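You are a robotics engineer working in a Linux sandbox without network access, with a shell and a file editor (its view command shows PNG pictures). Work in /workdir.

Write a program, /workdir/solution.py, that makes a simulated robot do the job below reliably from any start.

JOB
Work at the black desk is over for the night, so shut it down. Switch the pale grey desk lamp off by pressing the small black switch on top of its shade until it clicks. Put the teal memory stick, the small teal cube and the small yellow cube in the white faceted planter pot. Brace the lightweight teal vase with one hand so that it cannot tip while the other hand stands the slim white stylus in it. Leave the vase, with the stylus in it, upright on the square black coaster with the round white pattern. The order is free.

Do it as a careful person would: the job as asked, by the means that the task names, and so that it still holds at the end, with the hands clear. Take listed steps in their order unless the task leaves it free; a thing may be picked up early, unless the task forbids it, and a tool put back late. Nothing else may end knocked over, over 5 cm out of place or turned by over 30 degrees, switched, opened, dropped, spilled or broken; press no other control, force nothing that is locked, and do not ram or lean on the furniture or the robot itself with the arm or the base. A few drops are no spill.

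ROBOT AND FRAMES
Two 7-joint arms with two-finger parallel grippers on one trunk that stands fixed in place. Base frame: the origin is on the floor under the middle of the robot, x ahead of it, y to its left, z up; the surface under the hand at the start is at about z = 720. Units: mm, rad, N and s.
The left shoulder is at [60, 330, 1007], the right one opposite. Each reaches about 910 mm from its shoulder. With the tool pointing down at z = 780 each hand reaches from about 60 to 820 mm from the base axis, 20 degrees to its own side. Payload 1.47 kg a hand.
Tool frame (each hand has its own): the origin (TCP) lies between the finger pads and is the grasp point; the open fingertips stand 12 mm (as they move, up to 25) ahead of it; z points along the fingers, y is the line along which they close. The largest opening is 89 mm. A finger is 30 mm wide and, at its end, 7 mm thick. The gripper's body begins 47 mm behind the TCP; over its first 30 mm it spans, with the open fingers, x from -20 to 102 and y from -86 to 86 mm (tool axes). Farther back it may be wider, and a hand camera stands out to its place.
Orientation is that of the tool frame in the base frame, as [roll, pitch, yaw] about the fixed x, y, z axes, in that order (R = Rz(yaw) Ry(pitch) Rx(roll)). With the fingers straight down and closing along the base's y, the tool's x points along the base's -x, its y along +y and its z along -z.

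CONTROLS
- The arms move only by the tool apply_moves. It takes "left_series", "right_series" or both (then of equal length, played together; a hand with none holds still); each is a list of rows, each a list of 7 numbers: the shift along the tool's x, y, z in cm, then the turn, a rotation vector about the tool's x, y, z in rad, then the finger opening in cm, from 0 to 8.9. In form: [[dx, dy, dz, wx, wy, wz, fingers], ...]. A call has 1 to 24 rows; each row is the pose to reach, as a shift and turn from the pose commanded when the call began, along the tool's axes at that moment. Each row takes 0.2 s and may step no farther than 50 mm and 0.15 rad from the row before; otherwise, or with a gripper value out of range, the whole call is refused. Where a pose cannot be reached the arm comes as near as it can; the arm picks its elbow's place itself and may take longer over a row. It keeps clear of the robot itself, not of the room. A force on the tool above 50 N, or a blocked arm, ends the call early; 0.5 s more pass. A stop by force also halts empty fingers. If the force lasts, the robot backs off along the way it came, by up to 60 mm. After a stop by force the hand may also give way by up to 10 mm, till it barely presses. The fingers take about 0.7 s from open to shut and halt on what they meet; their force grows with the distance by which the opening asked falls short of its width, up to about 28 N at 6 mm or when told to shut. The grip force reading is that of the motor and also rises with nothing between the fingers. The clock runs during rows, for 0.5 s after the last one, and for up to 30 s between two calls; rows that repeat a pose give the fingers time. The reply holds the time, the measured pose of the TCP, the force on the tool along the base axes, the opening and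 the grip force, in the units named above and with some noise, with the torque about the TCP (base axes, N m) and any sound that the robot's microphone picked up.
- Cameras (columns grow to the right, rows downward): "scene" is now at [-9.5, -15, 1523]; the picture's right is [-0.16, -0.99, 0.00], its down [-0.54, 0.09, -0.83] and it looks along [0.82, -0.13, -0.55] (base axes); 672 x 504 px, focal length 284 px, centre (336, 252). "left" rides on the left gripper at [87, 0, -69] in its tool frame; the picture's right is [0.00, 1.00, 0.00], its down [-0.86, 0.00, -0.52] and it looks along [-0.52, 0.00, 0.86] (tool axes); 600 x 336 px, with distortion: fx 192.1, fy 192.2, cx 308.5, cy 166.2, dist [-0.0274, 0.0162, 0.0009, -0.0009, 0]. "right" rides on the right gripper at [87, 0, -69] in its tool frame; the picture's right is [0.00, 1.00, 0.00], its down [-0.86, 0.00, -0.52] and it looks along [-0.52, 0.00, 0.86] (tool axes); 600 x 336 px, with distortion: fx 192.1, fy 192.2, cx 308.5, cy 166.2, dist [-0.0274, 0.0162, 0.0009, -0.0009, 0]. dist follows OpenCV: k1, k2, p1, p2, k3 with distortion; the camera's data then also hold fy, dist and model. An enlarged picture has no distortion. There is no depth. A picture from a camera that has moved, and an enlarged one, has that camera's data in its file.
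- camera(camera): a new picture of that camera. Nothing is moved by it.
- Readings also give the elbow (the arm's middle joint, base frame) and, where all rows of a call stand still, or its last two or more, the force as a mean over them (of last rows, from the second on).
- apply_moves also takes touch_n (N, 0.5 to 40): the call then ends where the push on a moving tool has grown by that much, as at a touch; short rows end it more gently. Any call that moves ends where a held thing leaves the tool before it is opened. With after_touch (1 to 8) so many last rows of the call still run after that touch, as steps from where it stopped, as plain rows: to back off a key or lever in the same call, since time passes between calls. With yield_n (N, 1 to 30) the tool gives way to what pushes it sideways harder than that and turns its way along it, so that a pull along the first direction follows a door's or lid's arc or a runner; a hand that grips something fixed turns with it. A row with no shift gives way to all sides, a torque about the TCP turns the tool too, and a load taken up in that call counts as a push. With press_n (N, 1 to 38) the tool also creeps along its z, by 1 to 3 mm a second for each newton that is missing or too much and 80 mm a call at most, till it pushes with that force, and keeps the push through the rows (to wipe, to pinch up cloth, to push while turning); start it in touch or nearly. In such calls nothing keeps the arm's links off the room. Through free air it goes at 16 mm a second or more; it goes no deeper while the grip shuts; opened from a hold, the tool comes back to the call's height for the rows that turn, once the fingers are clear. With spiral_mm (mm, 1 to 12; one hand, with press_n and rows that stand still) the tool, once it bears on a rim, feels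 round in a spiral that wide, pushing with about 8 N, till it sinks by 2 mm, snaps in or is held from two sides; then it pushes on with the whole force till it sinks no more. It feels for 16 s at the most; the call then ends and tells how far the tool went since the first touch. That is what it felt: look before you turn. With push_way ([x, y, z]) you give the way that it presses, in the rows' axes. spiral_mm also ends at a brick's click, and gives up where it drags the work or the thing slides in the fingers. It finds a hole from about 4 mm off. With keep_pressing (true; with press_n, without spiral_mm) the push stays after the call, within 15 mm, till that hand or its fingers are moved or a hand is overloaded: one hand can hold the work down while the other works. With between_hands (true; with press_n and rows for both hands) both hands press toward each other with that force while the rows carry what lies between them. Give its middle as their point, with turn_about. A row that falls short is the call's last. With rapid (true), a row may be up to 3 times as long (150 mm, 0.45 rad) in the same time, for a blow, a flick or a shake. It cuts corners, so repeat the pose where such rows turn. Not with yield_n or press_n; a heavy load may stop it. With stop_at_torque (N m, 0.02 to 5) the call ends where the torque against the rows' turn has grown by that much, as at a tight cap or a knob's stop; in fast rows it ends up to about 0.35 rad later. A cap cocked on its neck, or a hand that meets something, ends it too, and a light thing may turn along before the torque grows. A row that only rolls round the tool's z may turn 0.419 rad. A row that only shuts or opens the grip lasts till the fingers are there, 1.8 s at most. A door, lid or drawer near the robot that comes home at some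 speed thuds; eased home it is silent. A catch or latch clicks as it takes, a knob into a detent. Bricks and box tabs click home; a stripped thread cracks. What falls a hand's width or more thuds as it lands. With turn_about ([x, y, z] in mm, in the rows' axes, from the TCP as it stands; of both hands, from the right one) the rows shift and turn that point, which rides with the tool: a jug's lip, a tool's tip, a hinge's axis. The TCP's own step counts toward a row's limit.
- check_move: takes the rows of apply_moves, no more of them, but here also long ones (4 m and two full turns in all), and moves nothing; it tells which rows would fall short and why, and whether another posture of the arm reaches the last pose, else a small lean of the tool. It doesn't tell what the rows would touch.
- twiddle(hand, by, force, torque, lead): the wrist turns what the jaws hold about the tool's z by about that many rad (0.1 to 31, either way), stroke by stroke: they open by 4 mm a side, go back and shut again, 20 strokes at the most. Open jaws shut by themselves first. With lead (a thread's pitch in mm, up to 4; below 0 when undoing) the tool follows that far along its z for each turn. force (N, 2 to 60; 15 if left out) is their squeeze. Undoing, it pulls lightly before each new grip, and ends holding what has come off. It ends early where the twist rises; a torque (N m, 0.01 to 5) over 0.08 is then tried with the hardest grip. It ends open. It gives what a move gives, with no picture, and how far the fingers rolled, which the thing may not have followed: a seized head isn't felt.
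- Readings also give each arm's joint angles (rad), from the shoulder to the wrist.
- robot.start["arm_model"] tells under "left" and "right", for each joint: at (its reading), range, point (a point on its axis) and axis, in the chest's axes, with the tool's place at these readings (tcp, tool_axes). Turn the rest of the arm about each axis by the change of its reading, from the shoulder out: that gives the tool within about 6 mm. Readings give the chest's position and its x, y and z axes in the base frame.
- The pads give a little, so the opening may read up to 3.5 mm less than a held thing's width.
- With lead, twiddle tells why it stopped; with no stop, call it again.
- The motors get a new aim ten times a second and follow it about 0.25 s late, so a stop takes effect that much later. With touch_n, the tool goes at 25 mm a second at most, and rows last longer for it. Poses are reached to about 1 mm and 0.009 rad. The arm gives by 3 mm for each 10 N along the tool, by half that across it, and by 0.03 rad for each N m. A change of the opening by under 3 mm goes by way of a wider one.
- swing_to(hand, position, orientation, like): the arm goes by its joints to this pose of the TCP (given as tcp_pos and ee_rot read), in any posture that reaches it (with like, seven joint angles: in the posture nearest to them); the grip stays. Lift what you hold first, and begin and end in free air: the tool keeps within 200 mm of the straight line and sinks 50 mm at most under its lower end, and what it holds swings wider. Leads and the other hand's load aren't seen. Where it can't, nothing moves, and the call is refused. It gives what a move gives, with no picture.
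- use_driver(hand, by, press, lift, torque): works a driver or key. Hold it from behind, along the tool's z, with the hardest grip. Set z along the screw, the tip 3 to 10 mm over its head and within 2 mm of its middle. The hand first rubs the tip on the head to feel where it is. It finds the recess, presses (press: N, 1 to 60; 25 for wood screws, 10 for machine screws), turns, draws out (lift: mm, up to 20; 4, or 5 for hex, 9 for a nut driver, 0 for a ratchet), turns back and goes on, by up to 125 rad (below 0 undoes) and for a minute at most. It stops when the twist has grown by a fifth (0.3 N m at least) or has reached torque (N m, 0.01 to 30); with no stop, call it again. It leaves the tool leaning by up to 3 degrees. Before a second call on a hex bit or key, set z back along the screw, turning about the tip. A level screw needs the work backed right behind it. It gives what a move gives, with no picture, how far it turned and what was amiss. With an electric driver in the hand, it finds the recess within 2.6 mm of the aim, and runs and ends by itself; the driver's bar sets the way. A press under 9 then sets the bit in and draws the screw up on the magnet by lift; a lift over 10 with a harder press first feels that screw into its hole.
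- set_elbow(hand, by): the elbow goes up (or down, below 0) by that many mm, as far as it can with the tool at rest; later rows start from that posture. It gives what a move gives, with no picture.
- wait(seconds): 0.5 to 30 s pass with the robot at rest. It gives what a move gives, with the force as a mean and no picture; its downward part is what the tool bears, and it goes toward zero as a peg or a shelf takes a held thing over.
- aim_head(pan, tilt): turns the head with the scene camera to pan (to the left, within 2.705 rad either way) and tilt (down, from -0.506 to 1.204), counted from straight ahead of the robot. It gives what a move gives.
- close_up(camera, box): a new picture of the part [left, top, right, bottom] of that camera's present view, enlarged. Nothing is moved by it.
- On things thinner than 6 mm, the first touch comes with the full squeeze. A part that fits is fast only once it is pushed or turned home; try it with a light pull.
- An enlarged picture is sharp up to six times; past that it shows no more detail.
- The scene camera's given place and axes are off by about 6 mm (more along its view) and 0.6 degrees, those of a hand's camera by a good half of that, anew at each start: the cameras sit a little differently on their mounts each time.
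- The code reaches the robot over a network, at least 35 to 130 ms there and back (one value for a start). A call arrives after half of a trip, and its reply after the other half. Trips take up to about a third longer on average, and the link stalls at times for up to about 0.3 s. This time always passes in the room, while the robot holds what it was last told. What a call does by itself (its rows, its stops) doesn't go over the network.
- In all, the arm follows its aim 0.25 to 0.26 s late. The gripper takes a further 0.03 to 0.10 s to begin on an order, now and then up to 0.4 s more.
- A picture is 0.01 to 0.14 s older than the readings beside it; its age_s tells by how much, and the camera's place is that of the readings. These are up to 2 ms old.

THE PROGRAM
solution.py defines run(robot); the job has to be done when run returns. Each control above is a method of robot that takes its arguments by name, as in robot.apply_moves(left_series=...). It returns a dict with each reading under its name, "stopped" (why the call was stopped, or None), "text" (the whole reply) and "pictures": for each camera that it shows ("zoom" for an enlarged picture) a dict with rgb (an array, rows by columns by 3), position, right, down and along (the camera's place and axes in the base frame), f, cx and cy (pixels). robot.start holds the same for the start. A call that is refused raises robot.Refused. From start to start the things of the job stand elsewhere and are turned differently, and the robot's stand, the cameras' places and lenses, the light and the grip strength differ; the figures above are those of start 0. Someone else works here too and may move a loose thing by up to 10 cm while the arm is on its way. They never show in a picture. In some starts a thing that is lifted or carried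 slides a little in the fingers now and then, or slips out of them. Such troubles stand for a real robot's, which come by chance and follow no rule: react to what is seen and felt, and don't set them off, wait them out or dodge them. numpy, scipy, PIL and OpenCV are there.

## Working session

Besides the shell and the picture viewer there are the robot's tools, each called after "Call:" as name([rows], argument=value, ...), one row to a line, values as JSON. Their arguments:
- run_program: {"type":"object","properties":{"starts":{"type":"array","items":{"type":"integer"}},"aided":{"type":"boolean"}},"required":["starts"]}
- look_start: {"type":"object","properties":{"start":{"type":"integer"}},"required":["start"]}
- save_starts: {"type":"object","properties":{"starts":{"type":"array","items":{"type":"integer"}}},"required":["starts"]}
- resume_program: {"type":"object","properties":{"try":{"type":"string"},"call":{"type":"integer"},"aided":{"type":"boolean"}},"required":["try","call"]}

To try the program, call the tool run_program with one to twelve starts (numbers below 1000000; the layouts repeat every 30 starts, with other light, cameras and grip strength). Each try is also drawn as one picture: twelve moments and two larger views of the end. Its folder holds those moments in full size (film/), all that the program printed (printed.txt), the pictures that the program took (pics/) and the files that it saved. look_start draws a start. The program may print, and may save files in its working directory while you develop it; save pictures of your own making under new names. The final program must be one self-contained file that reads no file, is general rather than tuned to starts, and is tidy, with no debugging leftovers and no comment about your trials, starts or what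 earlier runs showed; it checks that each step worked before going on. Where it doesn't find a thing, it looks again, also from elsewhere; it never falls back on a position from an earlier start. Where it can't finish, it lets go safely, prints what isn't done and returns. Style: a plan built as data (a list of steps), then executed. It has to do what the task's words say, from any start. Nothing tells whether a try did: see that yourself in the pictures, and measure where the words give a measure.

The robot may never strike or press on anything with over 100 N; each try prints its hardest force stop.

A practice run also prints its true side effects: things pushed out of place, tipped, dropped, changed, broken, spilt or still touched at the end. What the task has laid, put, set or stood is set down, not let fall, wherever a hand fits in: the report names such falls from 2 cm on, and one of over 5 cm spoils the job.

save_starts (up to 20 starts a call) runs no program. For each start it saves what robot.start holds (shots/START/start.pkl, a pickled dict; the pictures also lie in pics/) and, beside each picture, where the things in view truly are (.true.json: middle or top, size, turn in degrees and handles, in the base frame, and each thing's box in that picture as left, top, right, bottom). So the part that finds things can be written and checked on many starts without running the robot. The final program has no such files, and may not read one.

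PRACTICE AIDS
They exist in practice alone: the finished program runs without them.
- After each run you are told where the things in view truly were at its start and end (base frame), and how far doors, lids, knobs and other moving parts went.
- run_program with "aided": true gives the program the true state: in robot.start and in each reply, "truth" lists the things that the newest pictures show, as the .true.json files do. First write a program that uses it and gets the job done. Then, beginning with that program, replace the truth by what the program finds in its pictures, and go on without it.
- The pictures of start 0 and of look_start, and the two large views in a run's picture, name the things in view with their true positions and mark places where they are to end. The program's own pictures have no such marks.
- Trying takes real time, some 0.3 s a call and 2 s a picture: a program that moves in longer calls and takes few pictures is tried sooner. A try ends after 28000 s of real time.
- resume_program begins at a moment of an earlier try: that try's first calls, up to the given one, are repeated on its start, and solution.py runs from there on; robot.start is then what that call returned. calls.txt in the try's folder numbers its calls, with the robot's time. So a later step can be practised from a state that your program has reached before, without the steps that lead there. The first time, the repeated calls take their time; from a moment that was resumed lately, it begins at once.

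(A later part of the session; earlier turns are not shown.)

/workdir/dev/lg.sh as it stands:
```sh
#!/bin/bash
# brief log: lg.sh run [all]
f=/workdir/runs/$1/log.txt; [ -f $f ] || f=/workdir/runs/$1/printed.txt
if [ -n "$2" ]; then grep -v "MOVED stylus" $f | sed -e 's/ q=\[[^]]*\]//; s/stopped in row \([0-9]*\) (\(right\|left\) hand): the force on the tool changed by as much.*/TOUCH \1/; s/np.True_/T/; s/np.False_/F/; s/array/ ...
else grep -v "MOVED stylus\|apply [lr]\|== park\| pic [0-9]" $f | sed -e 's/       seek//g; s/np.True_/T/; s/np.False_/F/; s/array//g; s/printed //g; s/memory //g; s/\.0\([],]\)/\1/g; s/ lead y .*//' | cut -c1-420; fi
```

```bash
cd /workdir && dev/lg.sh 029_start226 all 220 | head -90; cat dev/pics.py
```

```text
  [1] camera left pic 1
    >> calibrate [ 4.9 -0.  -3.9]
  [2] camera right pic 2
    >> calibrate [ 3.1  1.  -0.7]
  [3] aim_head  pic 2
  [4] camera scene pic 3
  [5] close_up scene pic 4
    >> find_desk (([ 283.8, -336.1,    0. ]), 0.1)
== switch_lamp_off
  [6] t=4.2 (0+2s) apply r1 [326.9, -330.0, 1229.4] F=[-0.12, 0.13, -0.54] w=39.6  
  [7] t=10.3 (1+11s) apply r24 [577.1, -202.3, 1460.5] F=[0.6, 0.4, -0.9] w=39.6  
  [8] t=11.9 (0+4s) apply r5 [636.8, -173.0, 1443.7] F=[-0.1, -1.4, -0.4] w=39.6  
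  [9] camera right pic 5
    >> sight_switch 1
  [10] t=14.9 (1+5s) apply r6 [675.7, -219.1, 1437.9] F=[0.5, 0.6, 0.3] w=39.6  
  [11] camera right pic 6
    >> sight_switch 1
    >> align_desk (([ 750.5, -197.3, 1420.5]), ([ 280.8, -346.2,    0. ]), ([0., 0., 0.]), [])
  [12] t=15.8 (0+2s) apply r1 [675.8, -219.2, 1437.8] F=[-0.06, 0.14, -0.31] w=39.6  
  [13] t=19.1 (1+5s) apply r7 [708.7, -199.1, 1454.9] F=[0.7, -0.5, -0.3] w=39.6  
  [14] camera right pic 7
    >> lamp_glow 0.824
  [15] t=20.4 (0+3s) apply r3 [716.4, -193.7, 1431.9] F=[0.5, -1.0, -0.7] w=39.6  
  [16] t=22.9 (0+8s) apply r19 [719.4, -191.6, 1428.7] F=[-1.0, 0.4, 2.8] w=39.6 TOUCH 10
  [17] t=24.3 (0+9s) apply r4 [716.7, -193.5, 1437.3] F=[-0.5, -0.1, 0.1] w=39.6  
  [18] t=25.3 (0+2s) apply r2 [708.6, -199.5, 1454.1] F=[0.4, -0.3, 0.5] w=39.6  
  [19] camera right pic 8
    >> lamp_glow 0.665
== park left
== park right
  [20] t=30.9 (1+10s) apply r18 [329.2, -330.4, 1231.0] F=[-0.1, -0.2, 0.5] w=39.6  
  [21] close_up scene pic 9
       seek vase 0.98       seek planter 0.94       seek coaster 0.98       seek stylus 0.94       seek yellow cube 0.86       seek teal cube 0.98       seek memory stick 0.98    >> survey vase [632.0, -268.0] 0; planter
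  [22] t=42.5 (19+16s) apply r10 [496.6, -156.8, 922.0] F=[0.8, -0.2, 0.0] w=39.6  
  [23] camera right pic 10
       seek vase 0.80       seek planter 0.87       seek coaster 0.45       seek stylus 1.00       seek yellow cube 0.83       seek teal cube 0.95       seek memory stick 0.97       seek vase 0.98       seek planter 0.94
    >> align_head [-1.7 -8.3 -9. ]
== stow teal cube
== pick teal cube  
  [24] t=57.1 (14+27s) apply r16 [462.5, -106.0, 829.8] F=[0.4, -0.6, -0.9] w=39.6  
  [25] camera right pic 11
       seek vase 0.12       seek planter 0.56       seek teal cube 0.94    >> glance teal cube [460.0, -109.0] 23 lead y [1.0, 2.0, 2.0, 2.0, 6.0, 3.0, 1.0]
  [26] t=59.5 (1+5s) apply r4 [460.1, -108.3, 770.8] F=[0.1, 0.0, 0.3] w=39.6  
  [27] t=62.2 (0+5s) apply r7 [460.7, -108.8, 754.6] F=[0.0, -0.1, -0.9] w=39.6  
  [28] t=63.2 (0+4s) apply r1 [460.7, -108.8, 754.5] F=[-0.14, -0.01, 0.03] w=22.1  
  [29] t=64.6 (0+4s) apply r4 [458.4, -108.7, 790.5] F=[-0.4, 0.7, -0.8] w=22.1  
  [30] t=71.2 (3+15s) apply r17 [564.9, -33.9, 850.5] F=[0.2, 0.3, 0.2] w=22.1  
  [31] camera right pic 12
       seek vase 0.06       seek planter 0.91    >> glance planter [560.0, -48.0] 39
  [32] t=73.3 (2+5s) apply r3 [557.0, -62.7, 837.3] F=[-0.5, -0.4, -0.4] w=22.1  
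  [33] t=78.7 (0+15s) apply r24 [559.3, -48.0, 771.9] F=[0.2, -0.3, -0.6] w=22.1  
  [34] t=79.7 (0+5s) apply r1 [559.3, -47.9, 772.0] F=[-0.11, -0.3, -0.03] w=28.6  
  [35] t=82.1 (0+5s) apply r9 [563.5, -32.7, 850.5] F=[0.4, 0.0, 0.3] w=28.6  
  [36] camera right pic 13
    >> seen_in_planter (T, [])
== park left
== park right
  [37] t=87.7 (1+10s) apply r14 [328.5, -331.4, 1229.4] F=[0.2, 0.7, -0.3] w=28.6  
  [38] close_up scene pic 14
       seek vase 0.98       seek planter 0.95       seek coaster 0.98       seek stylus 0.94       seek yellow cube 0.86       seek teal cube 0.47       seek memory stick 0.98    >> survey vase [622.0, -274.0] 0; planter
== stow yellow cube
== pick yellow cube  
  [39] t=96.3 (27+12s) apply r1 [328.3, -332.3, 1229.2] F=[-0.12, -0.02, 0.06] w=40.2  
  [40] t=103.3 (4+10s) apply r24 [386.4, -121.7, 994.8] F=[-0.5, -0.2, -0.8] w=40.2  
  [41] t=108.0 (0+9s) apply r20 [411.9, 25.6, 821.0] F=[-0.1, 0.7, 0.6] w=40.2  
  [42] camera right pic 15
       seek vase 0.16       seek planter 0.77       seek yellow cube 0.73    >> glance yellow cube [465.0, 57.0] 30 lead y [1.0, 2.0, 2.0, 2.0, 8.0, 3.0, 1.0]
  [43] t=111.1 (3+5s) apply r5 [446.7, 45.4, 772.0] F=[-0.2, 0.0, 0.2] w=40.2  
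  [44] t=112.9 (0+4s) apply r6 [450.2, 48.1, 759.4] F=[0.1, 0.5, 0.6] w=40.2  
  [45] t=114.1 (0+4s) apply r1 [450.3, 48.1, 759.7] F=[-0.31, -0.1, 0.95] w=21.9  
  [46] t=115.5 (0+5s) apply r4 [453.3, 49.5, 794.1] F=[-0.2, 0.3, 0.2] w=21.9  
  [47] t=122.4 (11+17s) apply r6 [563.4, -39.4, 852.8] F=[-0.3, -0.5, 0.0] w=21.9  
  [48] camera right pic 16
       seek vase 0.11       seek planter 0.91    >> glance planter [560.0, -47.0] 39
  [49] t=124.6 (2+5s) apply r3 [550.0, -65.6, 838.6] F=[0.7, 0.3, 0.2] w=21.9  
  [50] t=129.3 (0+14s) apply r24 [560.4, -49.9, 790.6] F=[0.1, 0.7, 1.4] w=21.9 TOUCH 21
  [51] t=130.3 (0+6s) apply r1 [560.2, -49.9, 790.5] F=[-0.08, -0.05, 0.13] w=28.6  
  [52] t=132.5 (0+6s) apply r8 [563.8, -38.5, 852.8] F=[-0.5, -0.2, 0.8] w=28.6  
  [53] camera right pic 17
    >> seen_in_planter (F, [])
Setback: the yellow cube is not to be seen in the planter.
== recover
  [54] t=133.6 (0+2s) apply r1 [563.7, -38.3, 852.9] F=[0.25, -0.14, 0.17] w=36.8  
  [55] t=135.4 (0+4s) apply r6 [551.6, -62.7, 932.1] F=[0.1, 0.1, -0.4] w=36.8  
== park left
== park right
  [56] t=139.5 (1+8s) apply r14 [328.3, -328.7, 1049.2] F=[-0.8, -1.1, 0.4] w=36.8  
  [57] close_up scene pic 18
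       seek vase 0.98       seek planter 0.95       seek coaster 0.98       seek stylus 0.90       seek yellow cube 0.26       seek teal cube 0.43       seek memory stick 0.98    >> survey vase [623.0, -274.0] 0; planter
== stow yellow cube
"montage of program pictures: pics.py out run:picnumber ..."
import cv2,numpy as np,glob,sys
ims=[]
for a in sys.argv[2:]:
    r,c=a.split(':'); r=sorted(glob.glob(f'/workdir/runs/*_start{r}' if r.isdigit() else '/workdir/runs/'+r))[-1]
    f=[f for f in sorted(glob.glob(r+'/pics/*.png')) if '/000_' not in f][int(c)-1]; im=cv2.imread(f)
    im=cv2.copyMakeBorder(cv2.resize(im,(448,336)),0,0,0,152,0) if im.shape[0]>336 else im
    cv2.putText(im,a,(3,14),0,.5,(0,255,255)); ims.append(im)
if len(ims)%2: ims.append(ims[0]*0)
cv2.imwrite(sys.argv[1],np.vstack([np.hstack(ims[k:k+2]) for k in range(0,len(ims),2)]))
```

```bash
cd /workdir && python3 dev/pics.py /tmp/m.png 225:13 225:16 225:17 225:24 226:13 226:17 226:24 225:18
```

```text
(no output)
```

View /tmp/m.png

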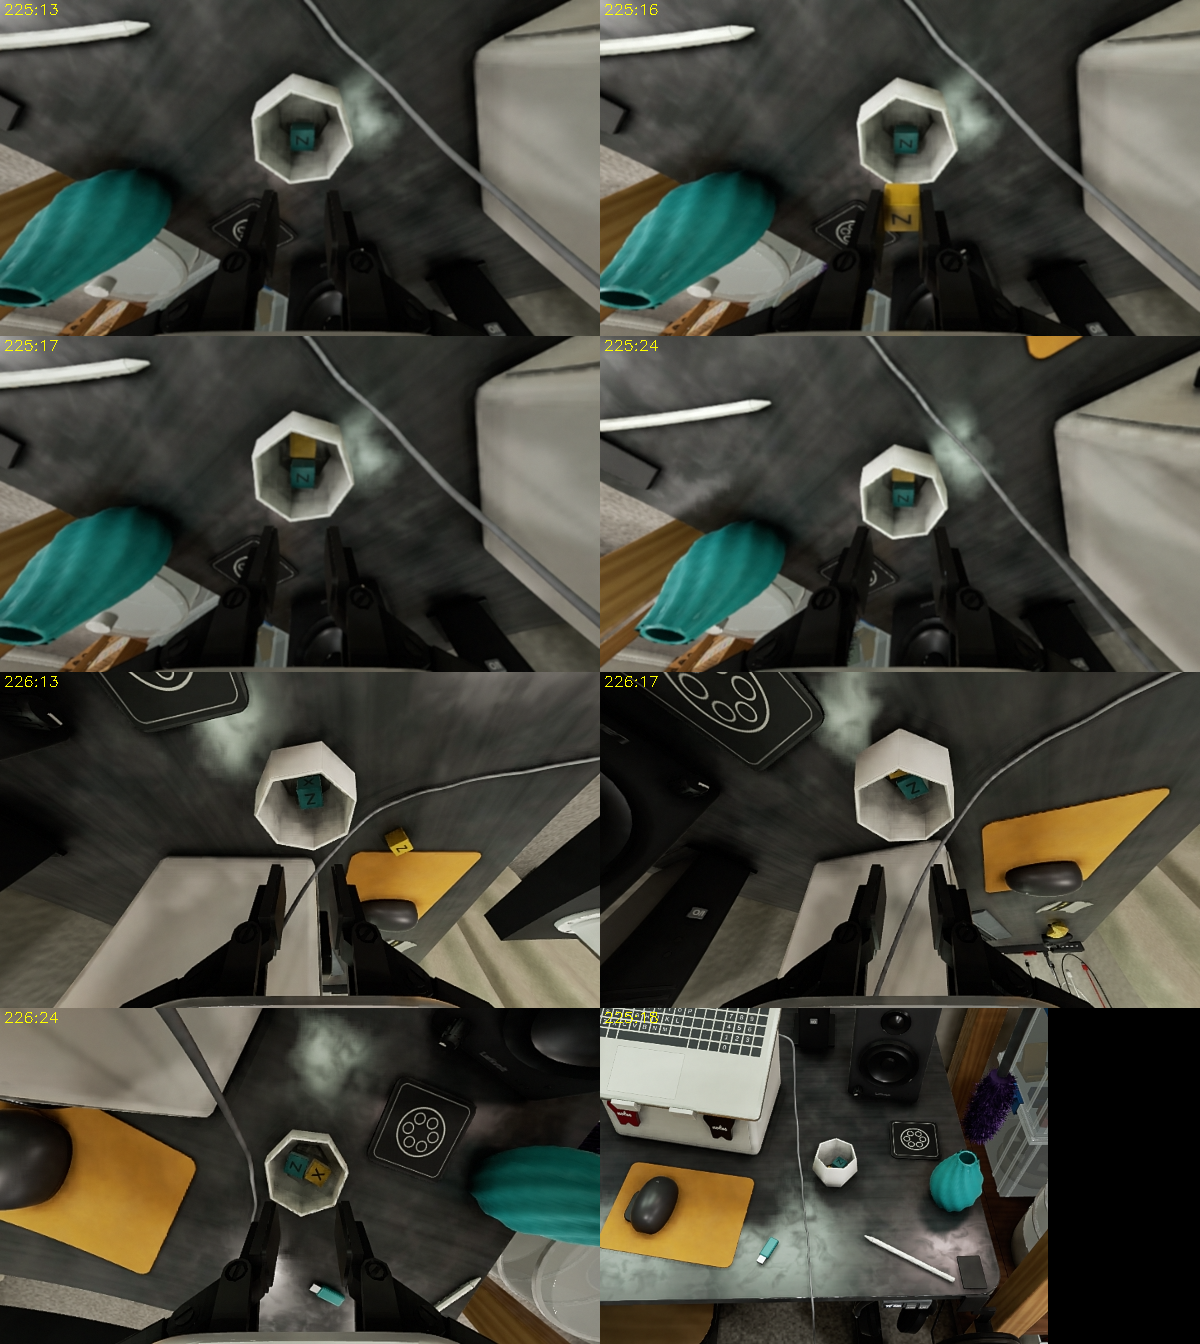

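```bash
cd /workdir && dev/lg.sh 029_start225 all 200 | grep -v "^       seek" | sed -n 150,290p; cat dev/p_log.py
```

```text
  [106] t=263.0 (0+3s) apply r1 [436.8, -227.8, 836.7] F=[-0.43, 0.07, -0.15] w=88.8  
  [107] camera right pic 36
  [108] t=265.8 (1+4s) apply r6 [469.3, -286.1, 808.9] F=[-0.1, 0.2, 0.2] w=88.8  
  [109] t=267.2 (0+3s) apply r4 [470.2, -284.3, 787.6] F=[-0.2, 0.8, -0.1] w=88.8  
  [110] t=268.9 (0+7s) apply r1 [470.4, -285.0, 788.0] F=[-0.15, -0.1, 0.16] w=81.6  
  [111] t=270.0 (0+4s) apply r3 [469.7, -285.9, 804.2] F=[-0.2, -0.1, -0.2] w=81.6  
  [112] t=271.0 (0+3s) apply r2 [462.4, -254.6, 806.3] F=[1.0, 0.1, -1.4] w=81.6  
  [113] t=272.1 (0+3s) apply r3 [448.2, -210.3, 804.1] F=[-0.3, -0.6, -0.6] w=81.6  
  [114] t=273.3 (0+3s) apply r3 [437.9, -160.5, 806.8] F=[-0.2, 0.3, -0.6] w=81.6  
  [115] t=276.2 (0+8s) apply r13 [439.6, -162.0, 788.0] F=[-0.4, 0.5, -0.2] w=81.6 TOUCH 11
  [116] t=277.1 (0+5s) apply r1 [438.4, -162.2, 788.1] F=[0.1, 0.09, 0.15] w=88.8  
  [117] t=279.7 (0+4s) apply r10 [389.3, -120.6, 839.7] F=[-0.9, -0.1, -0.3] w=88.8  
== pick stylus  
  [118] t=281.0 (0+2s) apply r1 [389.5, -120.6, 839.6] F=[-0.1, 0.08, 0.07] w=26.7  
  [119] t=286.3 (2+9s) apply r16 [314.4, -242.0, 820.1] F=[-0.1, 0.1, -0.1] w=26.7  
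  [120] camera right pic 37
  [121] t=289.6 (2+6s) apply r4 [315.5, -243.2, 760.3] F=[1.1, 0.5, -0.7] w=26.7  
  [122] t=291.8 (0+6s) apply r7 [315.4, -245.5, 745.1] F=[0.1, 0.3, 0.2] w=26.7 TOUCH 7
  [123] t=292.6 (0+5s) apply r1 [315.3, -245.5, 746.2] F=[-0.6, 0.1, -0.6] w=26.7  
  [124] t=293.8 (0+4s) apply r1 [315.3, -245.5, 746.1] F=[0.01, 0.13, -0.06] w=8.8  
  [125] t=295.1 (0+5s) apply r4 [314.3, -244.2, 780.7] F=[0.1, -0.4, -0.3] w=8.8  
Setback: the hands cannot both get to the vase.
== recover
== put_aside
  [126] t=299.3 (4+11s) apply r2 [339.8, -181.9, 791.5] F=[0.4, 0.0, -0.4] w=8.8  
  [127] t=300.3 (0+3s) apply r2 [339.0, -183.0, 770.5] F=[-0.9, -0.4, 0.4] w=8.8  
  [128] t=303.2 (0+10s) apply r11 [339.8, -182.3, 745.7] F=[-0.6, 0.3, 0.8] w=8.8 TOUCH 11
  [129] t=304.2 (0+4s) apply r1 [339.7, -182.3, 745.7] F=[0.11, 0.17, 0.03] w=21.2  
  [130] t=305.6 (0+3s) apply r4 [338.6, -183.6, 805.1] F=[0.1, 0.3, 0.0] w=21.2  
== park left
== park right
  [131] t=309.0 (1+7s) apply r8 [329.3, -329.7, 1050.9] F=[0.2, 0.1, -0.7] w=21.2  
  [132] close_up scene pic 38
== stand_stylus
== carry_vase [ 475. -234.  720.]
  [133] t=330.0 (26+40s) apply r11 [387.5, -120.6, 837.3] F=[1.0, -0.8, -0.3] w=21.2  
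  [134] t=331.4 (0+4s) apply r1 [387.7, -121.9, 837.1] F=[-0.05, 0.1, 0.09] w=88.6  
  [135] camera right pic 39
  [136] t=334.0 (1+6s) apply r6 [441.9, -159.3, 808.5] F=[-0.1, 0.4, 0.1] w=88.6  
  [137] t=335.4 (0+3s) apply r4 [440.8, -162.4, 787.4] F=[0.9, 1.5, -0.4] w=88.6  
  [138] t=336.9 (0+7s) apply r1 [440.5, -162.2, 787.5] F=[-0.01, 0.15, 0.12] w=81.7  
  [139] t=338.0 (0+5s) apply r3 [440.7, -162.6, 805.3] F=[1.5, 0.1, -0.5] w=81.7  
  [140] t=338.8 (0+4s) apply r1 [447.1, -178.9, 805.2] F=[-0.7, 0.0, -0.3] w=81.7  
  [141] t=339.8 (0+4s) apply r2 [462.4, -207.2, 805.2] F=[0.0, 0.0, -0.7] w=81.7  
  [142] t=340.7 (0+5s) apply r2 [472.6, -232.1, 805.7] F=[0.3, 0.2, -0.3] w=81.7  
  [143] t=343.6 (0+11s) apply r13 [473.7, -231.9, 787.4] F=[0.2, 0.2, 0.0] w=81.7 TOUCH 12
  [144] t=344.6 (0+3s) apply r1 [473.8, -232.0, 787.3] F=[0.08, 0.03, 0.07] w=88.6  
  [145] t=347.2 (0+6s) apply r10 [424.3, -191.2, 838.0] F=[-0.4, -0.3, 0.0] w=88.6  
== pick stylus  
  [146] t=348.6 (0+3s) apply r1 [424.5, -191.3, 837.8] F=[0.03, 0.06, -0.13] w=26.6  
  [147] t=355.0 (3+12s) apply r17 [327.4, -197.2, 822.2] F=[-0.7, -0.1, 1.2] w=26.6  
  [148] camera right pic 40
  [149] t=358.6 (2+6s) apply r5 [337.5, -188.1, 762.8] F=[0.4, 0.0, 0.9] w=26.6  
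  [150] t=360.9 (0+6s) apply r7 [337.2, -185.5, 747.7] F=[0.3, -0.6, 1.0] w=26.6 TOUCH 7
  [151] t=361.6 (0+3s) apply r1 [337.0, -185.4, 748.7] F=[0.2, 0.1, 0.9] w=26.6  
  [152] t=362.6 (0+3s) apply r1 [337.0, -185.4, 748.6] F=[0.02, 0.25, 0.04] w=8.3  
  [153] t=364.0 (0+4s) apply r4 [336.4, -184.6, 782.2] F=[-0.1, 0.3, 0.4] w=8.3  
  [154] t=372.4 (12+19s) apply r4 [397.9, -42.4, 818.6] F=[0.3, 1.0, 0.4] w=8.3  
  [155] t=376.3 (0+13s) apply r17 [449.3, -225.3, 1017.6] F=[-0.1, -0.2, 0.5] w=8.3  
== brace_vase 
  [156] t=377.6 (0+3s) apply l1 [327.1, 330.2, 1229.4] F=[-0.23, -0.05, 0.03] w=40.0  
  [157] t=384.2 (4+15s) apply l11 [269.8, 238.6, 989.6] F=[0.2, 0.0, -0.1] w=40.0  
  [158] t=389.4 (0+12s) apply l23 [461.5, -160.1, 831.3] F=[-0.8, 1.1, -0.7] w=40.0  
  [159] t=390.6 (0+3s) apply l1 [461.3, -160.3, 831.8] F=[0.06, 0.25, -0.04] w=88.6  
  [160] camera left pic 41
  [161] t=393.4 (1+6s) apply l6 [476.4, -229.1, 810.9] F=[-0.3, 0.0, 0.5] w=88.6  
  [162] t=395.1 (0+8s) apply l1 [476.7, -230.0, 814.5] F=[0.07, 0.16, 2.41] w=65.9  
== lower_stylus [-142.    0.   55.] [-1.  0.  0.]
  [163] camera left pic 42
    >> sight_stylus (([ 477.6, -233.8,  840. ]), 'tip', ([-141.9,    0.2,   54.7]), ([-141.9,    0.2,   54.7]), 'down', ([-0.98,  0.  ,  0.21]), ([-0.98,  0.  ,  0.21]), 'middle', ([ 472.2, -232.9,  9
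  [164] t=396.5 (0+8s) apply r2 [455.6, -226.7, 1005.4] F=[0.0, -0.4, 0.5] w=8.3  
  [165] t=399.4 (0+15s) apply r12 [454.3, -225.0, 970.2] F=[0.0, 0.0, 0.5] w=8.3  
  [166] t=403.6 (0+22s) apply r18 [454.7, -227.2, 884.1] F=[-0.1, 0.1, -0.7] w=8.3  
  [167] t=406.1 (0+13s) apply r13 [456.3, -226.1, 874.3] F=[0.0, -0.7, 1.3] w=8.3 TOUCH 9
  [168] t=407.2 (0+6s) apply r1 [456.3, -226.1, 874.4] F=[0.12, -0.02, -0.2] w=28.2  
  [169] t=408.4 (0+7s) apply r3 [423.6, -214.9, 881.5] F=[-0.8, -0.1, -0.5] w=28.2  
  [170] t=409.4 (0+2s) apply l1 [476.6, -230.1, 814.7] F=[0.22, -0.01, 0.89] w=88.8  
  [171] t=410.9 (0+2s) apply l5 [463.0, -159.2, 829.0] F=[-0.7, -0.1, 0.2] w=88.8  
  [172] camera left pic 43
    >> seen_in_vase (T, [])
== park left
  [173] t=412.3 (0+3s) apply l1 [463.3, -159.0, 828.8] F=[0.28, -0.06, 0.08] w=40.0  
  [174] t=418.8 (1+10s) apply l24 [325.5, 328.5, 1227.0] F=[-0.1, 0.0, 0.4] w=40.0  
  [175] t=420.2 (0+3s) apply l4 [329.4, 331.0, 1229.0] F=[0.8, 0.6, 0.3] w=40.0  
== park right
  [176] t=425.7 (1+9s) apply r18 [331.9, -328.7, 1050.9] F=[0.4, 0.1, 0.6] w=28.2  
  [177] close_up scene pic 44
== carry_vase [ 610. -242.  724.]
  [178] t=445.2 (20+24s) apply r15 [440.1, -178.7, 835.7] F=[0.4, 0.2, 0.3] w=28.2  
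  [179] t=446.6 (0+3s) apply r1 [440.1, -178.9, 835.8] F=[-0.04, -0.08, 0.0] w=88.9  
  [180] camera right pic 45
  [181] t=449.5 (1+5s) apply r6 [476.6, -231.4, 810.0] F=[0.0, -0.4, 0.6] w=88.9  
  [182] t=450.9 (0+2s) apply r4 [476.6, -231.9, 787.7] F=[-0.2, -0.4, -0.6] w=88.9  
  [183] t=452.5 (0+6s) apply r1 [476.4, -231.8, 787.7] F=[-0.09, 0.11, 0.12] w=81.2  
  [184] t=453.7 (0+4s) apply r3 [476.1, -232.5, 804.7] F=[0.6, 0.0, 0.0] w=81.2  
  [185] t=454.7 (0+2s) apply r2 [499.2, -196.5, 805.7] F=[0.1, -0.7, -0.5] w=81.2  
  [186] camera right pic 46
  [187] close_up scene pic 47
  [189] t=459.4 (0+3s) apply r3 [587.6, -232.6, 809.9] F=[-0.3, -0.2, -0.8] w=81.2  
  [190] t=460.3 (0+2s) apply r1 [607.0, -241.6, 808.2] F=[0.4, 1.2, -1.0] w=81.2  
  [191] t=463.2 (0+7s) apply r12 [606.4, -240.2, 792.0] F=[-0.6, -0.2, 1.2] w=81.2 TOUCH 11
  [192] t=464.2 (0+2s) apply r1 [606.4, -241.3, 792.0] F=[0.06, 0.28, -0.04] w=88.9  
  [193] t=466.7 (0+3s) apply r10 [545.2, -218.6, 841.3] F=[-0.2, -0.9, 0.4] w=88.9  
== park left
== park right
  [194] t=467.9 (0+1s) apply r1 [545.2, -218.6, 841.4] F=[0.16, -0.03, -0.02] w=40.1  
  [195] t=472.0 (1+5s) apply r14 [330.2, -331.0, 1047.8] F=[1.0, 0.5, 0.5] w=40.1  
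  [196] close_up scene pic 48
    >> survey vase [610.0, -241.0] 0; planter [524.0, -75.0] -4; coaster [610.0, -242.0] 85 stowed ['memory stick', 'stylus', 'teal cube'] lead y [-3.0, -4.0, -7.0, -5.0, 0.0, 1.0, 0.0]
== stow yellow cube
  [197] t=481.4 (7+12s) apply r9 [563.4, -143.6, 920.7] F=[0.1, 0.0, 0.7] w=40.1  
  [198] camera right pic 49
  [199] t=485.5 (2+5s) apply r7 [399.7, -16.3, 930.4] F=[0.2, 0.9, 0.3] w=40.1  
  [200] camera right pic 50
  [201] t=488.6 (2+3s) apply r4 [411.6, -164.1, 917.6] F=[0.3, 0.2, 0.6] w=40.1  
  [202] camera right pic 51
  [203] t=493.0 (2+5s) apply r9 [518.6, -157.2, 895.2] F=[-0.1, 0.1, 0.0] w=40.1  
  [204] camera right pic 52
  [205] t=497.4 (2+7s) apply r9 [389.4, 71.7, 921.1] F=[-0.2, 0.9, 0.3] w=40.1  
  [206] camera right pic 53
Setback: not to be found: yellow cube.
== recover
== park left
== park right
  [207] t=502.2 (2+8s) apply r11 [332.5, -327.9, 1048.3] F=[0.2, 0.1, 0.4] w=40.1  
  [208] close_up scene pic 54
    >> survey vase [611.0, -241.0] 0; planter [524.0, -75.0] -6; coaster [610.0, -242.0] 85 stowed ['memory stick', 'stylus', 'teal cube'] lead y [-3.0, -5.0, -7.0, -5.0, 0.0, 1.0, 0.0]
== stow yellow cube
  [209] t=514.5 (10+15s) apply r9 [563.2, -146.8, 918.9] F=[0.0, -0.7, -0.5] w=40.1  
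  [210] camera right pic 55
  [211] t=518.7 (2+5s) apply r8 [397.7, -13.8, 929.2] F=[0.1, 0.1, -0.1] w=40.1  
  [212] camera right pic 56
  [213] t=521.8 (1+4s) apply r5 [431.5, -170.8, 921.6] F=[0.5, 0.2, -0.4] w=40.1  
  [214] camera right pic 57
  [215] t=526.5 (2+6s) apply r11 [563.2, -193.4, 920.9] F=[-0.2, 0.0, -0.2] w=40.1  
  [216] camera right pic 58
  [217] t=532.2 (2+6s) apply r12 [323.9, 112.8, 921.5] F=[0.4, 0.3, 0.6] w=40.1  
  [218] camera right pic 59
Setback: not to be found: yellow cube.
== recover
== park left


# ---- logging (practice only)
import time as _time, json as _json
_call0=Body.call
def _call(self,name,**k):
    t=_time.time(); think=t-getattr(self,'_t',t)
    try: r=_call0(self,name,**k)
    except Setback as e:
        print('   !',e); raise
    self.n=getattr(self,'n',0)+1; self._t=_time.time()
    h=k.get('hand') or ('left' if 'left_series' in k else 'right')
    std=('time','left_','right_','chest','head pan',"right joints allow","left joints allow","stopped in")
    extra=[l[:100] for l in r['text'].split('\n') if l and not l.startswith(std)]
    if name in('swing_to','apply_moves','wait','set_elbow'):
        print(f"  [{self.n}] t={r.get('time')} ({think:.0f}+{_time.time()-t:.0f}s) {name[:5]} {h[0]}{len(k.get(h+'_series',[]))} {np.round(r[h+'_tcp_pos'],1).tolist()} F={r.get(h+'_mean force',r[h+'_ft_force'])} w={r[h+'_opening']} q={np.round(r[h+'_joint angles'],1).tolist()}", (r['stopped'] or '')[:110], extra or '')
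    else:
        self.pic=getattr(self,'pic',0)+bool(r.get('pictures'))
        print(f"  [{self.n}] {name} {k.get('camera','')} pic {self.pic}")
    seen={}
    for t in r.get('truth',[]):
        if t['name'] in ('memory stick','printed planter','printed vase','stylus','coaster','test cube'):
            key=t['name']+('2' if t['name'] in seen else ''); seen[key]=t['centre']
    was=getattr(self,'_was',{})
    if 'test cube2' not in seen: seen.pop('test cube',None)
    held=[x.name for x in getattr(self,'held',{}).values() if x]
    for key,c in seen.items():
        if key in was and math.dist(c,was[key])>2.5 and not any(n.split()[-1] in key for n in held): print('      MOVED',key,was[key],'->',c)
    self._was={**was,**seen}
    return r
Body.call=_call
def _note(self,*what):
    keep={kk:(v.tolist() if hasattr(v,'tolist') else v) for kk,v in self.readings.items() if kk not in('pictures','arm_model','text')}
    keep.update(what=what,pic=getattr(self,'pic',0),desk=self.desk_frame.tolist(),cubes=getattr(self,'_cubes',None),stowed=sorted(self.stowed),
        things={n:[*t.foot,t.yaw] for n,t in self.things.items()},held={h:x and [x.name,x.frame.tolist()] for h,x in self.held.items()})
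    open('state.jsonl','a').write(_json.dumps(keep)+'\n')
Body.note=_note
_fol=Body.follow
def _follow(self,hand,leg):
    r=_fol(self,hand,leg); d=np.abs(self.joints(hand)-leg.posture).max()
    if d>.1: print('       posture off by %.2f'%d)
    return r
Body.follow=_follow
for _n in ('switch_lamp_off','stow','pick','carry_vase','stand_stylus','lower_stylus','park','put_aside','put_vase_aside','recover','brace_vase'):
    if hasattr(Worker,_n):
        def _w(self,*a,_f=getattr(Worker,_n),_n=_n,**k):
            print('==',_n,*[np.round(x) if isinstance(x,np.ndarray) and x.ndim==1 else x if isinstance(x,str) else '' for x in a]); return _f(self,*a,**k)
        setattr(Worker,_n,_w)
import builtins as _b, io as _io
def print(*a,**k):
    s=_io.StringIO(); _b.print(*a,**k,file=s); s=s.getvalue()
    if 'FAKE' in globals() or s.startswith(('Setback','Not done','The desk')): _b.print(s[:4000 if 'FAKE' in globals() else 130].rstrip('\n'))
    if 'FAKE' not in globals(): open('log.txt','a').write(s)
```

```bash
cd /workdir && cat src/40_view.py; sed -n 1,110p src/45_finding.py; ls dev
```

```text
# ---------------------------------------------------------------- pictures

# How strongly a pixel has each tint; a step of one is a clear difference.
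TINTS = {
    "teal": lambda r, g, b: 7 * (np.minimum(g, b) - r) / (np.maximum(g, b) + 40),
    "yellow": lambda r, g, b: 7 * np.maximum(np.minimum(2 * g - r - b, 2 * (r - b)), 0) / (r + 40),
    "orange": lambda r, g, b: 6 * (r - b) / (r + 40),
    "white": lambda r, g, b: 4 * np.log(np.minimum(np.minimum(r, g), b) + 25),
    "light": lambda r, g, b: 4 * np.log((r + g + b) / 3 + 25),
    "black": lambda r, g, b: -6 * np.log((r + g + b) / 3 + 5),
}


class View:
    """A picture, freed of distortion, with its camera's data; `offset` corrects the camera's place."""

    def __init__(self, picture, offset=0.0):
        self.rgb = np.asarray(picture["rgb"], np.float32)
        self.position = np.array(picture["position"], float) + offset
        self.axes = np.array([picture["right"], picture["down"], picture["along"]], float)
        self.focal = np.array([picture["f"], picture.get("fy", picture["f"])])
        self.centre = np.array([picture["cx"], picture["cy"]]) - 0.5
        self.size = np.array(self.rgb.shape[1::-1])
        self.shown = np.ones(self.rgb.shape[:2], np.float32)
        self.tints = {}
        if picture.get("dist") is not None:
            lens = np.array([[self.focal[0], 0, self.centre[0]], [0, self.focal[1], self.centre[1]], [0, 0, 1]])
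            self.rgb, self.shown = (cv2.undistort(layer, lens, np.array(picture["dist"], float))
                                    for layer in (self.rgb, self.shown))

    def pixels(self, points):
        local = (np.asarray(points, float) - self.position) @ self.axes.T
        return local[..., :2] / np.maximum(local[..., 2:], 1) * self.focal + self.centre

    def ray(self, pixel):
        return unit(np.append((pixel - self.centre) / self.focal, 1) @ self.axes)

    def scale(self, point):
        """Pixels to the millimetre at a point."""
        return self.focal[0] / max((point - self.position) @ self.axes[2], 30)

    def box(self, points):
        """The part of the picture that holds the points, as close_up takes it."""
        pixels = self.pixels(points)
        corners = np.clip([np.floor(pixels.min(0)), np.ceil(pixels.max(0))], 0, self.size)
        return [int(value) for value in corners.ravel()]

    def tint(self, name, blur=0.7):
        if (name, blur) not in self.tints:
            plain = TINTS[name](*np.moveaxis(cv2.GaussianBlur(self.rgb, (0, 0), 0.5), -1, 0))
            self.tints[name, blur] = cv2.GaussianBlur(plain, (0, 0), blur)
        return self.tints[name, blur]

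    def read(self, layer, pixels):
        """A layer's values at these pixels; NaN where the picture does not show them."""
        where = np.clip(pixels, -9, 9999).reshape(-1, pixels.shape[-2], 2).astype(np.float32)
        values, shown = (cv2.remap(one, where, None, cv2.INTER_LINEAR) for one in (layer, self.shown))
        return np.where(shown > 0.99, values, np.nan).reshape(pixels.shape[:-1])

    def without(self, *clouds):
        """The same view, less what the hull of each cloud of points covers."""
        view = copy.copy(self)
        view.shown = self.shown.copy()
        for cloud in clouds:
            hull = cv2.convexHull(np.clip(self.pixels(cloud), -9999, 9999).round().astype(np.int32))
            cv2.fillConvexPoly(view.shown, hull, 0.0)
        return view


def meeting_point(sightings):
    """Where two of the sight lines (origin, direction) meet at a fair angle, or None."""
    for (a, u), (b, v) in itertools.combinations(sightings[::-1], 2):
        if u @ v < math.cos(radians(18)):
            s, t = np.linalg.lstsq(np.column_stack([u, -v]), b - a, rcond=None)[0]
            if math.dist(a + s * u, b + t * v) < 4:
                return (a + s * u + b + t * v) / 2
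    return None


# ---------------------------------------------------------------- how things look

def corners(x, y, z):
    return np.array(list(itertools.product(x, y, z)), float)


def hoops(profile, sides=20):
    """The corners of a turned shape, from its (height, radius) pairs."""
    return np.array([r * heading(2 * math.pi * k / sides) + z * UP for z, r in profile for k in range(sides)])


def rounded(half_x, half_y, radius, z):
    return (corners((radius - half_x, half_x - radius), (radius - half_y, half_y - radius), (z,))[:, None]
            + hoops([(0, radius)], 12)).reshape(-1, 3)


def slab(level, length, width, half):
    """The blob that lies within `half` of a rectangle with these half sides."""
    off = lambda along, across: np.hypot(np.maximum(np.abs(along) - length, 0), np.maximum(np.abs(across) - width, 0))
    return Blob(level, math.hypot(length, width), half, off, np.arange(0, 180, min(57 * half / length, 15)) if length else [0])


def off_ring(along, across, radius):
    return np.abs(np.hypot(along, across) - radius)


def off_coaster_pattern(along, across):
    return np.minimum(off_ring(along, across, 27.9), np.abs(np.maximum(np.abs(along), np.abs(across)) - 42.6))


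# A mark is the outline of some corners: a patch of its tint, a hole in it, or a thin line of it.
Mark = namedtuple("Mark", "form tint corners weight", defaults=[1.0])
# A blob is a thing's rough plan at some level: what lies within `half` of a figure that reaches so far from its
# middle. off(along, across) is the distance from the figure, and `yaws` are the figure's turns to try (degrees).
Blob = namedtuple("Blob", "level reach half off yaws")
# `turns` are the yaws to try, `slack` how far the blob may lie from the thing, and `least` the match that counts
# as found. `guises` holds the marks for each way that the thing may lie.
Look = namedtuple("Look", "blob turns slack least guises")

CUBE = corners((-11, 11), (-11, 11), (0, CUBE_EDGE))
VASE = hoops(VASE_PROFILE)
PLANTER = hoops([(0, 28.5), (33, 44), (PLANTER_HEIGHT, 38.8)], 7)
STYLUS = hoops([(-STYLUS_HALF, 1), (15 - STYLUS_HALF, STYLUS_RADIUS), (STYLUS_HALF, STYLUS_RADIUS)], 8)[:, ::-1]
# The pointed and the blunt end of the stylus, each from its tip along z.
STYLUS_ENDS = [[Mark("patch", "white", hoops([(0, tip), (taper, STYLUS_RADIUS), (45, STYLUS_RADIUS)], 8))]
               for tip, taper in ((1, 15), (3.5, 1.5))]
SWITCH_MARKS = [Mark("hole", "light", corners((-4.5, 4.5), (-4.5, 4.5), (0, 4)) @ rod(0 * UP, SWITCH_AXIS, 1).rotation.T)]
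# The sunk screws at the pivots of the wide open fingers, in the tool frame.
FINGER_SCREWS = [Mark("patch", "black", hoops([(0, 4.8)], 16)[:, ::-1] + (13.3, y, -33.7)) for y in (-56.1, 56.1)]
STICK_GUISES = [[Mark("patch", "teal", corners((-26.5 * end, 14.2 * end), *body)),
                 Mark("patch", "white", corners((14.2 * end, 26.5 * end), *plug), 0.4)]
                for body, plug in ((((-9.2, 9.2), (2, 5)), ((-5.5, 5.5), (2, 6))), (((-4, 4), (2, 17)), ((-2, 2), (3, 15))))
                for end in (1, -1)]
VASE_MOUTH = Mark("hole", "light", hoops([(VASE_HEIGHT, 12.7)]), 0.5)
COASTER_RING = Mark("line", "white", hoops([(COASTER_HEIGHT, 27.9)], 32))
COASTER_BORDER = Mark("line", "white", rounded(42.6, 42.6, 6.5, COASTER_HEIGHT))
COASTER_BLOB = Blob(COASTER_HEIGHT, 60, 1.5, off_coaster_pattern, range(0, 90, 3))
LOOKS = {
    "planter": Look(Blob(PLANTER_HEIGHT, 35, 3, lambda u, v: off_ring(u, v, 35), [0.0]), range(0, 50, 10), 6, 0.55, [[
        Mark("patch", "white", PLANTER), Mark("line", "white", hoops([(PLANTER_HEIGHT, 36.8)], 7))]]),
    "vase": Look(slab(50, 0, 0, 42), (0,), 12, 0.5, [[Mark("patch", "teal", VASE), VASE_MOUTH]]),
    "coaster": Look(COASTER_BLOB, (-1, 0, 1), 3, 0.42, [[COASTER_RING, COASTER_BORDER]]),
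    "covered coaster": Look(COASTER_BLOB, (-1, 0, 1), 4, 0.45, [[COASTER_BORDER]]),
    "teal cube": Look(slab(11, 0, 0, 10), range(0, 90, 15), 5, 0.6, [[Mark("patch", "teal", CUBE)]]),
    "yellow cube": Look(slab(11, 0, 0, 10), range(0, 90, 15), 5, 0.5,
                        [[Mark("patch", "yellow", CUBE)], [Mark("patch", "yellow", CUBE[1::2]), Mark("patch", "orange", CUBE, 1.5)]]),
    "memory stick": Look(slab(4, 12, 0, 7), (-10, 0, 10), 8, 0.6, STICK_GUISES),
    "stylus": Look(slab(4, 78, 0, 3.5), (-1, 0, 1), 4, 0.75,
                   [[Mark("patch", "white", STYLUS * (end, 1, 1) + STYLUS_RADIUS * UP)] for end in (1, -1)]),
    "mouse pad": Look(slab(2, 102, 75, 20), (-5, 0, 5), 16, 0.7, [[Mark("patch", "orange", rounded(122.5, 95, 12, 2))]]),
}


# ---------------------------------------------------------------- finding things

COMPASS = np.array([heading(angle)[:2] for angle in np.radians(np.arange(1, 360, 7.5))])


def outlines(pixels, count=64):
    """Points spread evenly round the hull of each set of pixels (n, m, 2), and the outward normals there."""
    rows = np.arange(len(pixels))[:, None]
    hull = pixels[rows, (pixels @ COMPASS.T).argmax(1)]
    hull = np.concatenate([hull, hull[:, :1]], axis=1)
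    along = np.cumsum(np.linalg.norm(np.diff(hull, axis=1, prepend=hull[:, :1]), axis=2) + 1e-6, axis=1)
    along = (along / along[:, -1:] + 2 * rows).ravel()
    points, ahead = (np.stack([np.interp((np.arange(count) + share) / count + 2 * rows, along, hull[..., k].ravel())
                               for k in (0, 1)], axis=-1) for share in (0.49, 0.51))
    return points, unit(ahead - points + 1e-12)[..., ::-1] * (1, -1)


def match(view, marks, frames, reach=1.5):
    """How well the marks fit the picture, up to 1, at each of the frames; `reach` is the fit's slack in pixels."""
    total = 0.0
    for form, tint, points, weight in marks:
        on, outward = outlines(view.pixels(points @ frames[:, :3, :3].transpose(0, 2, 1) + frames[:, None, :3, 3]))
        layer, step = view.tint(tint, reach / 2), outward * (reach + (form == "line"))
        inner, outer = view.read(layer, on - step), view.read(layer, on + step)
        if form == "line":
            contrast = 1.5 * (view.read(layer, on) - np.maximum(inner, outer) / 2 - (inner + outer) / 4)
        else:
            contrast = inner - outer if form == "patch" else outer - inner
        seen = np.mean(np.isfinite(contrast), axis=1)
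        total += weight * np.nansum(np.tanh(contrast), axis=1) / contrast.shape[1] / np.maximum(0.3 + 0.7 * seen, 0.6)
    return total / sum(mark.weight for mark in marks)


def settle(view, marks, frames_at, guesses, steps, slack):
    """Slides the marks from the best of the guesses to where they fit best; gives the match and the settings.
c4.py
cc2.py
data.py
fake.py
hand.py
k0.py
k1.py
lg.sh
links.py
mkres.py
near.py
o30.py
offline.py
p1.py
p2.py
p3.py
p4.py
p5.py
p6.py
p7.py
p_cmp.py
p_log.py
p_res.py
p_truth.py
pics.py
post.py
sub.py
util.py
v1.py
v2.py
v3.py
v4.py
v5.py
w1.py
w10.py
w2.py
w3.py
w4.py
w5.py
w6.py
w7.py
w8.py
w9.py
why.py
```

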